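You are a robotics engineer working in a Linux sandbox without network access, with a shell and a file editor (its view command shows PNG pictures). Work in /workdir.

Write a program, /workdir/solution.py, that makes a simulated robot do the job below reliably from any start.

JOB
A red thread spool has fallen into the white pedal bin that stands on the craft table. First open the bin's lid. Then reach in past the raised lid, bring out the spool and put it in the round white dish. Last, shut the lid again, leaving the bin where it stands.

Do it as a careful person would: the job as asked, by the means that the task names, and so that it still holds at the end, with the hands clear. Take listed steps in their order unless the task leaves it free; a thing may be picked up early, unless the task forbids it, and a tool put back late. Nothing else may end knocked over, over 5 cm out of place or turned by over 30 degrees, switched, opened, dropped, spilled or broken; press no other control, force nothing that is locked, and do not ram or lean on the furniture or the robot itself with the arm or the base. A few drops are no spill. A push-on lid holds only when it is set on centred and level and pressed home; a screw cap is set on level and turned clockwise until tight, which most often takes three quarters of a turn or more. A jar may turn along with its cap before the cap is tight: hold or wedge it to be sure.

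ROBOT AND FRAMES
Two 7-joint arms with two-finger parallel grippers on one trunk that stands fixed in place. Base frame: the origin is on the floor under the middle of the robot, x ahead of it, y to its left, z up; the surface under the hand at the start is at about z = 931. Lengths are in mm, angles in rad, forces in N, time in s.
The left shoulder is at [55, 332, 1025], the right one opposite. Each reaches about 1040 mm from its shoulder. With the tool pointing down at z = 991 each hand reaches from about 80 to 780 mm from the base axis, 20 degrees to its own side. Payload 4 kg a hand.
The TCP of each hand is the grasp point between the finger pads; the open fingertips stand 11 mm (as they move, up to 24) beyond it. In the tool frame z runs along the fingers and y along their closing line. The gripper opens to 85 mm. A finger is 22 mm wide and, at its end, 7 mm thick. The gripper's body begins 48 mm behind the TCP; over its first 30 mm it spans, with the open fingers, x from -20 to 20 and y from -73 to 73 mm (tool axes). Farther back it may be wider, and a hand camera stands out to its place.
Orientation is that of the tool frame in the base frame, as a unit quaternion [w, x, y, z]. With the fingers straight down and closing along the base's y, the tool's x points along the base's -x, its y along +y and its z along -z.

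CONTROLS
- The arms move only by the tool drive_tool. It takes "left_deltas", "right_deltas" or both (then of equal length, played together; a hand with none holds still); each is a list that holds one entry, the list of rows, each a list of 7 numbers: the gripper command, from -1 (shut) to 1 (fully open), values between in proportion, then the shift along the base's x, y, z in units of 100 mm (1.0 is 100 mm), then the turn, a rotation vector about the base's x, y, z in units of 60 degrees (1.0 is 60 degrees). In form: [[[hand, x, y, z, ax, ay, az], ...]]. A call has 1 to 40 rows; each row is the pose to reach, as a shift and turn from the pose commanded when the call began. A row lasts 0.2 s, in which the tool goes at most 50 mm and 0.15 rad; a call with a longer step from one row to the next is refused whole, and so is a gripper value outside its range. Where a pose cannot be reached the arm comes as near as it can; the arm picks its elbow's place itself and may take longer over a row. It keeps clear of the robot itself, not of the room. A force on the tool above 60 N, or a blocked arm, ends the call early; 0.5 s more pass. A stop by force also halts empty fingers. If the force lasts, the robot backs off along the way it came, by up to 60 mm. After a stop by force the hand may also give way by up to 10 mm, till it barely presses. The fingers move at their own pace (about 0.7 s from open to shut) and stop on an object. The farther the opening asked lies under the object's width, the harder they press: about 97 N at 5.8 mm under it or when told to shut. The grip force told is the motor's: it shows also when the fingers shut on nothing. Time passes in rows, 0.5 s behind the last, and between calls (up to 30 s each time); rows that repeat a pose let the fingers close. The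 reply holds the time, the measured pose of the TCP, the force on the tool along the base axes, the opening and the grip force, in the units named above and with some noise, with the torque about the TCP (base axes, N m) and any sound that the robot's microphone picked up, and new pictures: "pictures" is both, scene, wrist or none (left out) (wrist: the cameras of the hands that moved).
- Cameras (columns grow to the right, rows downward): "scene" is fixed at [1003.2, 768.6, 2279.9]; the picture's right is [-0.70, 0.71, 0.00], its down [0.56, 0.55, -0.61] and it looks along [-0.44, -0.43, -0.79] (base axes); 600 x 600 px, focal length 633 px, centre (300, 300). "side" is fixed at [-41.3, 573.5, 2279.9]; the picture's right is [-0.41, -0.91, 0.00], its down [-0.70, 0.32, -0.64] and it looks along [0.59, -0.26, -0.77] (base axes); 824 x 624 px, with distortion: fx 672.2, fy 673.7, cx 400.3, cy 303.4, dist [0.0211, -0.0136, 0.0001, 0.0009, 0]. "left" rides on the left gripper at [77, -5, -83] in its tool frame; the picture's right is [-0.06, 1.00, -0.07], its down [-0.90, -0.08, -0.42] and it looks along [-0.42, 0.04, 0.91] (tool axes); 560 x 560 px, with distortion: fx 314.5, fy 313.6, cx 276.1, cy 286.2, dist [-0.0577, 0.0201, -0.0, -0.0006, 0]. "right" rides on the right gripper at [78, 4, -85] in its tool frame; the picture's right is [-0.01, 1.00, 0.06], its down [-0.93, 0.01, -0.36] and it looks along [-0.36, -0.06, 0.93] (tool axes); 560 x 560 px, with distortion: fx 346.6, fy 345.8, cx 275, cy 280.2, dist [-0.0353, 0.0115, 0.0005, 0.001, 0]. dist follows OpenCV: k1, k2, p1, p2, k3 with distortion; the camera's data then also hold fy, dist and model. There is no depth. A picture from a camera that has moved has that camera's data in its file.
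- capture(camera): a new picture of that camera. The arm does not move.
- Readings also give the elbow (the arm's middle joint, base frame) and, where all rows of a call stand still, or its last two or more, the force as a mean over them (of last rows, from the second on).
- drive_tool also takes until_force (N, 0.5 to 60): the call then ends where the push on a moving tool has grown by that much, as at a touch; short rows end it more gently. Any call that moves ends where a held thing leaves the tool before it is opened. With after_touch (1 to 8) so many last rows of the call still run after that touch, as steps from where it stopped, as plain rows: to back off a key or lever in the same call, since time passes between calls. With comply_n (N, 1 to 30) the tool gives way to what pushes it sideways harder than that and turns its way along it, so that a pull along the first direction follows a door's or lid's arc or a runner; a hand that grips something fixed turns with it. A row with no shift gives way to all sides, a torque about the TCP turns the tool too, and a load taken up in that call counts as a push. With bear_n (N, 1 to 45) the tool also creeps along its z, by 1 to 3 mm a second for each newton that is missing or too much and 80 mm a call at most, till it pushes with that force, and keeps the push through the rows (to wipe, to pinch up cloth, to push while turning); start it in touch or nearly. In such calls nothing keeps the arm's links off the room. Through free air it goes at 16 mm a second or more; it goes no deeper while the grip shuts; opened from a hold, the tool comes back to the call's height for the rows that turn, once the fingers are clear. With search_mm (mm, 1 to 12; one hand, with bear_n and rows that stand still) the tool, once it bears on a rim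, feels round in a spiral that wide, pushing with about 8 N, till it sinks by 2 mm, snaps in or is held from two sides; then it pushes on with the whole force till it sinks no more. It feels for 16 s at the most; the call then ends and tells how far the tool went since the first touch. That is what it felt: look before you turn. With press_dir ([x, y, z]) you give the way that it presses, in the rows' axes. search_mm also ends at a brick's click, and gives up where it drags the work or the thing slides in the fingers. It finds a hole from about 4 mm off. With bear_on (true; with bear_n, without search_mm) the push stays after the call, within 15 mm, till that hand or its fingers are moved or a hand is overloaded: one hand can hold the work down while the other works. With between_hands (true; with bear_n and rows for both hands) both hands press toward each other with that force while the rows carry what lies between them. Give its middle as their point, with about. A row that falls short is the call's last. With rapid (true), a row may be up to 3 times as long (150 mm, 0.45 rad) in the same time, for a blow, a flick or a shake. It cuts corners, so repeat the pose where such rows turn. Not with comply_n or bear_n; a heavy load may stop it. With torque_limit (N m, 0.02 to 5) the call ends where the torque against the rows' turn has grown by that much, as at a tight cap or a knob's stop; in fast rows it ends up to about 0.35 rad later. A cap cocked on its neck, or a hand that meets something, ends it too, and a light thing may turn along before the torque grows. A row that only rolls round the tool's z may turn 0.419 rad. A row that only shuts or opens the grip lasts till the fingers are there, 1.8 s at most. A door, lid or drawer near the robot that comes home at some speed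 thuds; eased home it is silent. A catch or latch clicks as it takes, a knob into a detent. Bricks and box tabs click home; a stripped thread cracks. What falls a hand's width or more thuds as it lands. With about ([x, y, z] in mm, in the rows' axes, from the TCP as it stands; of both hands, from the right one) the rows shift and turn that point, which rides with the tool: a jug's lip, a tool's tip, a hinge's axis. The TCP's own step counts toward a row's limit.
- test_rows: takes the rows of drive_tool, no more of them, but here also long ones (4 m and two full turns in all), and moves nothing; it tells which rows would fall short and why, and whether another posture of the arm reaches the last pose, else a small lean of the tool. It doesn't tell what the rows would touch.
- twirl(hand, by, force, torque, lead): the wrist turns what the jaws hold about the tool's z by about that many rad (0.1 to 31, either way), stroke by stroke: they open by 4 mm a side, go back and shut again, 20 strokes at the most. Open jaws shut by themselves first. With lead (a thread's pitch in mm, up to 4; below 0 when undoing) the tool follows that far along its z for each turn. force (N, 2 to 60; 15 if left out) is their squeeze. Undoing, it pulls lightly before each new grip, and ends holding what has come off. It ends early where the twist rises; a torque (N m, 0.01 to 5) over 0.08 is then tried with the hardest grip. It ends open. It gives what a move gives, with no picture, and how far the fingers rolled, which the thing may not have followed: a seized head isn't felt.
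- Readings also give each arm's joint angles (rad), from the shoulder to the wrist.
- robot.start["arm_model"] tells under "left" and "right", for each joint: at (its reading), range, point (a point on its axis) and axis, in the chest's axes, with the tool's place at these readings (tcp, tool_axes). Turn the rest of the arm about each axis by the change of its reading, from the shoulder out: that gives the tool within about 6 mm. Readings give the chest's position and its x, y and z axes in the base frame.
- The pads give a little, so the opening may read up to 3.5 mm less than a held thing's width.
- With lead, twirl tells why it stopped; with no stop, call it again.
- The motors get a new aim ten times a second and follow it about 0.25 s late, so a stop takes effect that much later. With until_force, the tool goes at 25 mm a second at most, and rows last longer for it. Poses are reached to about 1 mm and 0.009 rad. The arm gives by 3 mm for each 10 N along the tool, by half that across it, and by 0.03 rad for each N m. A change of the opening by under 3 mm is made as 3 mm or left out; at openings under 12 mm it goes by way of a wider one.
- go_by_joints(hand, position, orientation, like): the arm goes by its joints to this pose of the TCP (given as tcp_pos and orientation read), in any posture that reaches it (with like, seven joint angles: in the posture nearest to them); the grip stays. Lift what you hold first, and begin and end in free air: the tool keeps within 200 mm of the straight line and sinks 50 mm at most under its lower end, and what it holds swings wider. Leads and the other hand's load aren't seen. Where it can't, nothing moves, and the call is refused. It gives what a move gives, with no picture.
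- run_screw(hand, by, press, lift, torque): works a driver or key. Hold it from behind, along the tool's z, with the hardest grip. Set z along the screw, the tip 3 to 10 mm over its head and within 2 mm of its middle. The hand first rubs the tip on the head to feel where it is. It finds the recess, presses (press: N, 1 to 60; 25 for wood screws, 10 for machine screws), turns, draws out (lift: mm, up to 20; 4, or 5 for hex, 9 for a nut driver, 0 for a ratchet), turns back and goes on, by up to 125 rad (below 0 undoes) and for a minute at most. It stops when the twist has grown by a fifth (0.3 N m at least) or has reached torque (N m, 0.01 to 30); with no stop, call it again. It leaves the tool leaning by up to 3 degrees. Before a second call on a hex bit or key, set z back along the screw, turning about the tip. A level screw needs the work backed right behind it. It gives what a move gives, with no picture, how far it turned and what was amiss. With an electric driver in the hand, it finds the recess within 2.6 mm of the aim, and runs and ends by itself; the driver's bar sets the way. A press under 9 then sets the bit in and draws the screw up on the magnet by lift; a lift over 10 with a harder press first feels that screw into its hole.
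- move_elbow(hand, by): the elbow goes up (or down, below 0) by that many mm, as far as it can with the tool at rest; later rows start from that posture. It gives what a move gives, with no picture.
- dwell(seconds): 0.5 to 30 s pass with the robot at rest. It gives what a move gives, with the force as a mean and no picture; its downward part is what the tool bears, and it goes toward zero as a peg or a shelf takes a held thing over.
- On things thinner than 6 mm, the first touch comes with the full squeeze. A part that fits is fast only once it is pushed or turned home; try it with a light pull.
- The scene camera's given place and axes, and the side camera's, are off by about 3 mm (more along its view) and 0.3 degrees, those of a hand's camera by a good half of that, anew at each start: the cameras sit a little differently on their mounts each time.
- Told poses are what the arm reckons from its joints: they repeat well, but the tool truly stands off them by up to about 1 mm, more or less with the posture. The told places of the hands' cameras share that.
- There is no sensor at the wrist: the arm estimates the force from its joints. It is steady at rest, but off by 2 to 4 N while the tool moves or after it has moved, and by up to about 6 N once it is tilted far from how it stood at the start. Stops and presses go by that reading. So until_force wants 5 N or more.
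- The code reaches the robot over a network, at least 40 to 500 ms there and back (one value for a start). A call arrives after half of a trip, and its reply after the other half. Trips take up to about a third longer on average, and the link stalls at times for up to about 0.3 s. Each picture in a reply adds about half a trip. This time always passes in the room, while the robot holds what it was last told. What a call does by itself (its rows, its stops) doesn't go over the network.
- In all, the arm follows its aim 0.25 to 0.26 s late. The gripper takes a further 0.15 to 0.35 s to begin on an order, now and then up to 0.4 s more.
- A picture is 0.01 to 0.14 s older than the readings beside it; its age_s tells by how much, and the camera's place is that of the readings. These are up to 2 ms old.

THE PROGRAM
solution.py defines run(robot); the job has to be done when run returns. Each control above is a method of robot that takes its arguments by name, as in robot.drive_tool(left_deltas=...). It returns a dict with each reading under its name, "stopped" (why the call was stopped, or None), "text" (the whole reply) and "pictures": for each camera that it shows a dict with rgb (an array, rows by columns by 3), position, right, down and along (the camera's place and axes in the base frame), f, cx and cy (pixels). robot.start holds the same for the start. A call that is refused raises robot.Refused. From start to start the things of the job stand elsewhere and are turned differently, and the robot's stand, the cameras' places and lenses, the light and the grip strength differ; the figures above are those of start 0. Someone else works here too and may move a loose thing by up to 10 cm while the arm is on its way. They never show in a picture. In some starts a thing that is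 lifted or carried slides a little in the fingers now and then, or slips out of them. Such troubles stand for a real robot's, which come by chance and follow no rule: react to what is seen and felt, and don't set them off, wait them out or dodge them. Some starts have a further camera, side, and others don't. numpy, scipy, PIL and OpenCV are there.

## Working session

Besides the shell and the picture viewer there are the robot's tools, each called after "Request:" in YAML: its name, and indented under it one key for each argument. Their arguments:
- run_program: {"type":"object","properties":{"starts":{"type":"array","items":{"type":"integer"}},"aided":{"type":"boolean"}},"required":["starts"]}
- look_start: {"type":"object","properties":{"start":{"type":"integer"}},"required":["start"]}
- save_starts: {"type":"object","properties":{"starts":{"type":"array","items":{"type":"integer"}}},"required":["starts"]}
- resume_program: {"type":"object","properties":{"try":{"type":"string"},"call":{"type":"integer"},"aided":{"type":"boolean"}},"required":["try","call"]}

Start 0 reads:
time: 0.0
left_tcp_pos: [173.7, 655.4, 1129.4]
left_orientation: [0.0, 0.0, 1.0, 0.0]
left_ft_force: [0.0, 0.0, 0.0]
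left_torque: [0.0, 0.0, 0.0]
left_width: 85.1
left_grip_force: 0.1
left_joint angles: [-1.103, 0.068, 0.148, 1.52, -0.01, 1.553, -1.89]
left_elbow: [68.8, 359.0, 1444.0]
right_tcp_pos: [373.4, -335.2, 1129.4]
right_orientation: [0.0, -0.001, 1.0, 0.0]
right_ft_force: [0.0, 0.0, 0.0]
right_torque: [0.0, 0.0, 0.0]
right_width: 85.1
right_grip_force: 0.1
right_joint angles: [2.04, -0.733, 1.047, 1.618, 0.653, 1.874, 2.239]
right_elbow: [192.9, -574.0, 1341.2]
chest position: [-0.1, -0.0, 1024.9]
chest axes: [[1.0, 0.0, 0.0], [0.0, 1.0, 0.0], [0.0, 0.0, 1.0]]
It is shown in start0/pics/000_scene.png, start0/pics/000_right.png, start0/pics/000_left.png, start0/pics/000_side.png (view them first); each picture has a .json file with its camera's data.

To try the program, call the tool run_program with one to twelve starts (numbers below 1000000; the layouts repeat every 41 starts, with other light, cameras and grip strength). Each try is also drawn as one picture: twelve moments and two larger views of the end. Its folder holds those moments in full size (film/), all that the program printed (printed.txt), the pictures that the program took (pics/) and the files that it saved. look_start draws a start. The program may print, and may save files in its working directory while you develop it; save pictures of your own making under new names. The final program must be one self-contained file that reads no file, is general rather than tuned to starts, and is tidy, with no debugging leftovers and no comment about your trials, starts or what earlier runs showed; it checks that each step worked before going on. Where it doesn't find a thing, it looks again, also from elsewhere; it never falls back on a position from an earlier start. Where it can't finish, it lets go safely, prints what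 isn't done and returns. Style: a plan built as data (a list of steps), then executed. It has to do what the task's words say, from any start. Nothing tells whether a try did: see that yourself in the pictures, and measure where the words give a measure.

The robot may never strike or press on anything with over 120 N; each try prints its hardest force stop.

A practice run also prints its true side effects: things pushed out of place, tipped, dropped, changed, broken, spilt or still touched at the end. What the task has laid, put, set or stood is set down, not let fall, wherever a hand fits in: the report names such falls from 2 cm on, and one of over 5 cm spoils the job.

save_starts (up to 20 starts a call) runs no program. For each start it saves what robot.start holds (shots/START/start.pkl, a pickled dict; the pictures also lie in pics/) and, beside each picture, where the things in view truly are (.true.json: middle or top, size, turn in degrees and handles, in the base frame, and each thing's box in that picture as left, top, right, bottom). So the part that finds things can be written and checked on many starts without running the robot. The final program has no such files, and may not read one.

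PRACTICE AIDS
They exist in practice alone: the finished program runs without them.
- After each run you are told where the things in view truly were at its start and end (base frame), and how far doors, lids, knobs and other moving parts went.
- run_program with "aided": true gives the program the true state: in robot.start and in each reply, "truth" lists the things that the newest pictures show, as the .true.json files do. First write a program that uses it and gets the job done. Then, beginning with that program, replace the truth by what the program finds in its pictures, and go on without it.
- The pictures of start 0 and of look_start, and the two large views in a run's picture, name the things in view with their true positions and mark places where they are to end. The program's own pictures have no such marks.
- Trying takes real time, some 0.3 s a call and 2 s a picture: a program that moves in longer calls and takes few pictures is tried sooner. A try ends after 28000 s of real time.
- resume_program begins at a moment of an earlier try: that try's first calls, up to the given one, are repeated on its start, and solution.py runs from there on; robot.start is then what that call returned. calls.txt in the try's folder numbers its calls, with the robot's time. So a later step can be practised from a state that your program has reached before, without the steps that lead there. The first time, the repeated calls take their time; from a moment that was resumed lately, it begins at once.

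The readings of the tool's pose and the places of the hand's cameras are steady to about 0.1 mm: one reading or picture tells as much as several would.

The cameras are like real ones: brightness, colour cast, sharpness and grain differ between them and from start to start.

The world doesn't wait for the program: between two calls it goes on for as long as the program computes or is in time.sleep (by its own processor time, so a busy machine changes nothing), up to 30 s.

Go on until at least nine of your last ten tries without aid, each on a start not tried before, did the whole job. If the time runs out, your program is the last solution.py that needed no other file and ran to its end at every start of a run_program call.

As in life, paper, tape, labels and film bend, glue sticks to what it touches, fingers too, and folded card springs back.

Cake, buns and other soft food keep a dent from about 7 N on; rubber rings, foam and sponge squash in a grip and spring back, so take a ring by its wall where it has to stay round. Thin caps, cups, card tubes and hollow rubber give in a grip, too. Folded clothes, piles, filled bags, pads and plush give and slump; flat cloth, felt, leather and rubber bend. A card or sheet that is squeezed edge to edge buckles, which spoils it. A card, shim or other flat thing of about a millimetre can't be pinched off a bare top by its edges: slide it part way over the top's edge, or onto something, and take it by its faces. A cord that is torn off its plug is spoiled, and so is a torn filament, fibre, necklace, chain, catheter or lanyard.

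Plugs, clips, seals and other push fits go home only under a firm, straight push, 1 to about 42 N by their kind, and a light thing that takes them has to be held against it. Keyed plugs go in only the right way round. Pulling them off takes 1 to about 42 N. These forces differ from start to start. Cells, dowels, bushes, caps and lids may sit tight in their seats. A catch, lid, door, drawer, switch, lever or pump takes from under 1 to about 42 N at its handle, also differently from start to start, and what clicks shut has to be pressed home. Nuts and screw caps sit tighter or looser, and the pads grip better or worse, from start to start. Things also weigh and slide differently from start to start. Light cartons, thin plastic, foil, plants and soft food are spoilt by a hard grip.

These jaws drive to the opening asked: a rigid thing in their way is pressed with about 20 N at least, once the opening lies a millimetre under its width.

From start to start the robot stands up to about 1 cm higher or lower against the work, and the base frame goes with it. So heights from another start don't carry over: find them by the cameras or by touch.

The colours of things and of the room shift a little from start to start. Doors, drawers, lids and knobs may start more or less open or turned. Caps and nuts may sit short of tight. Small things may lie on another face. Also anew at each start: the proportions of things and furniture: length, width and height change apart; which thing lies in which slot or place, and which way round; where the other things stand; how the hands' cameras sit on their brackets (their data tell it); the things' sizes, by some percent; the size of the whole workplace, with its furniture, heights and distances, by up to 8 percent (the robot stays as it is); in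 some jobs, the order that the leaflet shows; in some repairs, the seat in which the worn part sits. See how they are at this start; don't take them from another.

```bash
cd /workdir; ls -laR . | head -50; cat start0/pics/*.json; nproc; python3 -c "import cv2,scipy,numpy;print(cv2.__version__,scipy.__version__,numpy.__version__)"
```

```text
.:
total 16
drwxr-xr-x  4 agent agent 4096 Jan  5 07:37 .
drwxr-xr-x 22 root  root  4096 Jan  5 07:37 ..
drwxr-xr-x  2 agent agent 4096 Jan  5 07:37 pics
drwxr-xr-x  3 agent agent 4096 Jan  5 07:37 start0

./pics:
total 8
drwxr-xr-x 2 agent agent 4096 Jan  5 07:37 .
drwxr-xr-x 4 agent agent 4096 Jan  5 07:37 ..

./start0:
total 12
drwxr-xr-x 3 agent agent 4096 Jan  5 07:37 .
drwxr-xr-x 4 agent agent 4096 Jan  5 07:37 ..
drwxr-xr-x 2 agent agent 4096 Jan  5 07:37 pics

./start0/pics:
total 2076
drwxr-xr-x 2 agent agent   4096 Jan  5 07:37 .
drwxr-xr-x 3 agent agent   4096 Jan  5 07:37 ..
-rw-r--r-- 1 agent agent    271 Jan  1  1970 000_left.json
-rw-r--r-- 1 agent agent 402921 Jan  1  1970 000_left.png
-rw-r--r-- 1 agent agent    273 Jan  1  1970 000_right.json
-rw-r--r-- 1 agent agent 432821 Jan  1  1970 000_right.png
-rw-r--r-- 1 agent agent    197 Jan  1  1970 000_scene.json
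-rw-r--r-- 1 agent agent 495968 Jan  1  1970 000_scene.png
-rw-r--r-- 1 agent agent    275 Jan  1  1970 000_side.json
-rw-r--r-- 1 agent agent 759898 Jan  1  1970 000_side.png
{"position": [97.6, 650.1, 1211.6], "right": [0.0589, 0.9959, 0.0693], "down": [0.9046, -0.0827, 0.4181], "along": [0.4221, 0.038, -0.9057], "f": 314.5, "cx": 276.1, "cy": 286.2, "fy": 313.6, "dist": [-0.0577, 0.0201, -0.0, -0.0006, 0], "model": "radial", "age_s": 0.026}{"position": [294.8, -330.1, 1213.4], "right": [0.0103, 0.9981, -0.0593], "down": [0.9313, 0.0121, 0.3639], "along": [0.364, -0.059, -0.9296], "f": 346.6, "cx": 275.0, "cy": 280.2, "fy": 345.8, "dist": [-0.0353, 0.0115, 0.0005, 0.001, 0], "model": "radial", "age_s": 0.033}{"position": [1003.2, 768.6, 2279.9], "right": [-0.7007, 0.7135, 0.0], "down": [0.5628, 0.5527, -0.6146], "along": [-0.4385, -0.4306, -0.7888], "f": 633.2, "cx": 300.0, "cy": 300.0, "age_s": 0.068}{"position": [-41.3, 573.5, 2279.9], "right": [-0.4118, -0.9113, 0.0], "down": [-0.6976, 0.3152, -0.6434], "along": [0.5863, -0.2649, -0.7655], "f": 672.2, "cx": 400.3, "cy": 303.4, "fy": 673.7, "dist": [0.0211, -0.0136, 0.0001, 0.0009, 0], "model": "radial", "age_s": 0.076}2
4.12.0 1.16.1 2.3.5
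```

View /workdir/start0/pics/000_scene.png

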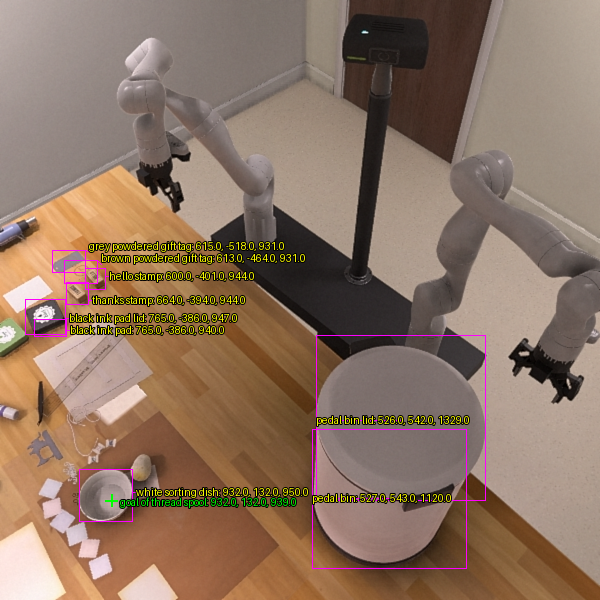

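View /workdir/start0/pics/000_right.png

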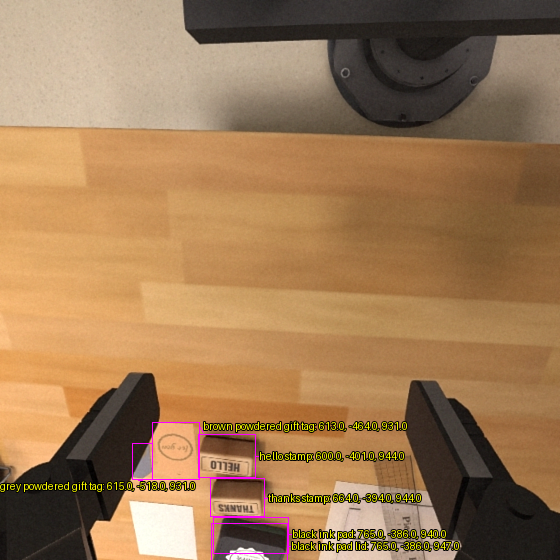

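View /workdir/start0/pics/000_left.png

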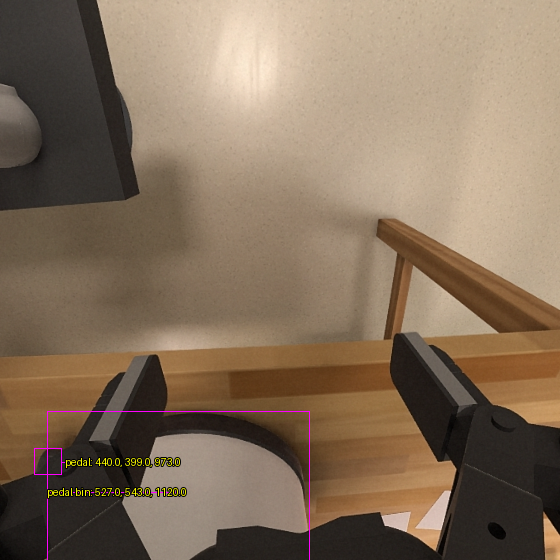

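View /workdir/start0/pics/000_side.png

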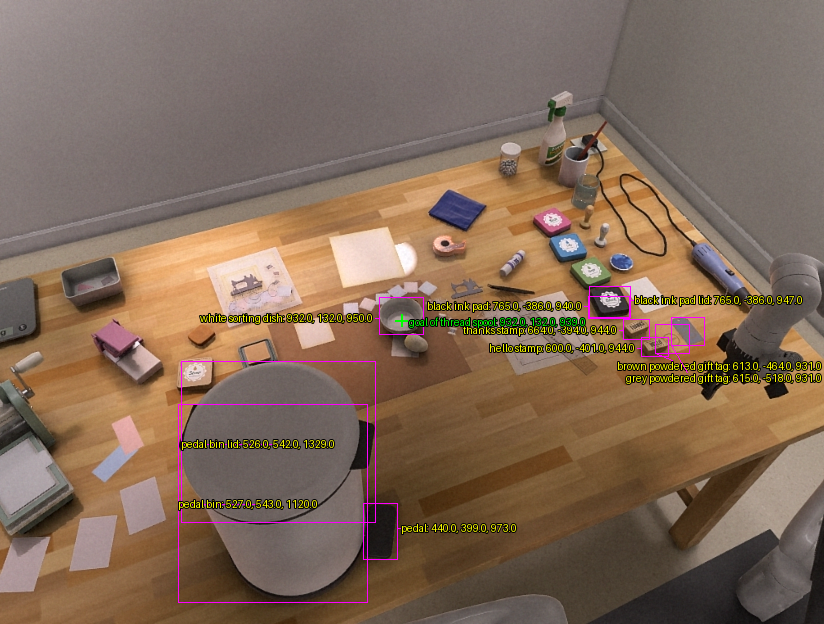

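Request:
save_starts:
  starts: [0,1,2,3,4,5,6,7,8,9,10,11,12,13,14,15,16,17,18,19]

```text
shots/0: start.pkl, pics/000_scene.true.json, pics/000_right.true.json, pics/000_left.true.json, pics/000_side.true.json
shots/1: start.pkl, pics/000_scene.true.json, pics/000_right.true.json, pics/000_left.true.json, pics/000_side.true.json
shots/2: start.pkl, pics/000_scene.true.json, pics/000_right.true.json, pics/000_left.true.json, pics/000_side.true.json
shots/3: start.pkl, pics/000_scene.true.json, pics/000_right.true.json, pics/000_left.true.json, pics/000_side.true.json
shots/4: start.pkl, pics/000_scene.true.json, pics/000_right.true.json, pics/000_left.true.json, pics/000_side.true.json
shots/5: start.pkl, pics/000_scene.true.json, pics/000_right.true.json, pics/000_left.true.json, pics/000_side.true.json
shots/6: start.pkl, pics/000_scene.true.json, pics/000_right.true.json, pics/000_left.true.json, pics/000_side.true.json
shots/7: start.pkl, pics/000_scene.true.json, pics/000_right.true.json, pics/000_left.true.json, pics/000_side.true.json
shots/8: start.pkl, pics/000_scene.true.json, pics/000_right.true.json, pics/000_left.true.json, pics/000_side.true.json
shots/9: start.pkl, pics/000_scene.true.json, pics/000_right.true.json, pics/000_left.true.json, pics/000_side.true.json
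shots/10: start.pkl, pics/000_scene.true.json, pics/000_right.true.json, pics/000_left.true.json, pics/000_side.true.json
shots/11: start.pkl, pics/000_scene.true.json, pics/000_right.true.json, pics/000_left.true.json, pics/000_side.true.json
shots/12: start.pkl, pics/000_scene.true.json, pics/000_right.true.json, pics/000_left.true.json, pics/000_side.true.json
shots/13: start.pkl, pics/000_scene.true.json, pics/000_right.true.json, pics/000_left.true.json, pics/000_side.true.json
shots/14: start.pkl, pics/000_scene.true.json, pics/000_right.true.json, pics/000_left.true.json, pics/000_side.true.json
shots/15: start.pkl, pics/000_scene.true.json, pics/000_right.true.json, pics/000_left.true.json, pics/000_side.true.json
shots/16: start.pkl, pics/000_scene.true.json, pics/000_right.true.json, pics/000_left.true.json, pics/000_side.true.json
shots/17: start.pkl, pics/000_scene.true.json, pics/000_right.true.json, pics/000_left.true.json, pics/000_side.true.json
shots/18: start.pkl, pics/000_scene.true.json, pics/000_right.true.json, pics/000_left.true.json, pics/000_side.true.json
shots/19: start.pkl, pics/000_scene.true.json, pics/000_right.true.json, pics/000_left.true.json, pics/000_side.true.json
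```

```bash
cd /workdir; ls -R shots | head -40; cat shots/0/pics/*scene.true.json
```

```text
shots:
0
1
10
11
12
13
14
15
16
17
18
19
2
3
4
5
6
7
8
9

shots/0:
pics
start.pkl

shots/0/pics:
000_left.json
000_left.png
000_left.true.json
000_right.json
000_right.png
000_right.true.json
000_scene.json
000_scene.png
000_scene.true.json
000_side.json
000_side.png
000_side.true.json

{"time_s": 0.0, "things": [{"name": "pedal bin lid", "centre": [526.0, 542.0, 1329.0], "handles": [[447.0, 411.0, 1316.0]], "moves": "turns", "axis": [-0.86, 0.51, 0.0], "pivot": [599.0, 664.0, 1313.0], "now": -0.0, "shut_open": [0.0, 94.0], "box": [316, 335, 485, 500]}, {"name": "white sorting dish", "centre": [932.0, 132.0, 950.0], "size": [112.0, 109.0, 35.0], "yaw": -119.0, "tilt": 0, "foot_top_z": [932.0, 967.0], "box": [79, 469, 132, 521]}, {"name": "hello stamp", "centre": [600.0, -401.0, 944.0], "size": [57.0, 28.0, 26.0], "yaw": -96.0, "tilt": 0, "foot_top_z": [931.0, 957.0], "box": [85, 268, 105, 289]}, {"name": "brown powdered gift tag", "centre": [613.0, -464.0, 931.0], "size": [48.0, 85.0, 0.0], "yaw": -91.0, "tilt": 0, "foot_top_z": [931.0, 931.0], "box": [64, 260, 97, 283]}, {"name": "thanks stamp", "centre": [664.0, -394.0, 944.0], "size": [57.0, 28.0, 26.0], "yaw": -89.0, "tilt": 0, "foot_top_z": [931.0, 957.0], "box": [66, 282, 88, 304]}, {"name": "grey powdered gift tag", "centre": [615.0, -518.0, 931.0], "size": [48.0, 85.0, 0.0], "yaw": -95.0, "tilt": 0, "foot_top_z": [931.0, 931.0], "box": [52, 250, 85, 272]}, {"name": "pedal bin", "centre": [527.0, 543.0, 1120.0], "size": [281.0, 281.0, 378.0], "yaw": -31.0, "tilt": 0, "foot_top_z": [931.0, 1309.0], "box": [312, 429, 466, 568]}, {"name": "pedal", "centre": [440.0, 399.0, 973.0], "handles": [[438.0, 396.0, 979.0]], "moves":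 "turns", "axis": [0.86, -0.51, 0.0], "pivot": [581.0, 635.0, 970.0], "now": 0.0, "shut_open": [0.0, 6.0]}, {"name": "black ink pad lid", "centre": [765.0, -386.0, 947.0], "size": [83.0, 83.0, 14.0], "yaw": -104.0, "tilt": 0, "foot_top_z": [940.0, 954.0], "box": [25, 299, 65, 334]}, {"name": "black ink pad", "centre": [765.0, -386.0, 940.0], "size": [83.0, 83.0, 19.0], "yaw": -104.0, "tilt": 0, "foot_top_z": [931.0, 950.0], "box": [34, 319, 66, 336]}]}
```

Request:
save_starts:
  starts: [20,21,22,23,24,25,26,27,28,29]

```text
shots/20: start.pkl, pics/000_scene.true.json, pics/000_right.true.json, pics/000_left.true.json, pics/000_side.true.json
shots/21: start.pkl, pics/000_scene.true.json, pics/000_right.true.json, pics/000_left.true.json, pics/000_side.true.json
shots/22: start.pkl, pics/000_scene.true.json, pics/000_right.true.json, pics/000_left.true.json, pics/000_side.true.json
shots/23: start.pkl, pics/000_scene.true.json, pics/000_right.true.json, pics/000_left.true.json, pics/000_side.true.json
shots/24: start.pkl, pics/000_scene.true.json, pics/000_right.true.json, pics/000_left.true.json, pics/000_side.true.json
shots/25: start.pkl, pics/000_scene.true.json, pics/000_right.true.json, pics/000_left.true.json, pics/000_side.true.json
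shots/26: start.pkl, pics/000_scene.true.json, pics/000_right.true.json, pics/000_left.true.json, pics/000_side.true.json
shots/27: start.pkl, pics/000_scene.true.json, pics/000_right.true.json, pics/000_left.true.json, pics/000_side.true.json
shots/28: start.pkl, pics/000_scene.true.json, pics/000_right.true.json, pics/000_left.true.json, pics/000_side.true.json
shots/29: start.pkl, pics/000_scene.true.json, pics/000_right.true.json, pics/000_left.true.json, pics/000_side.true.json
```

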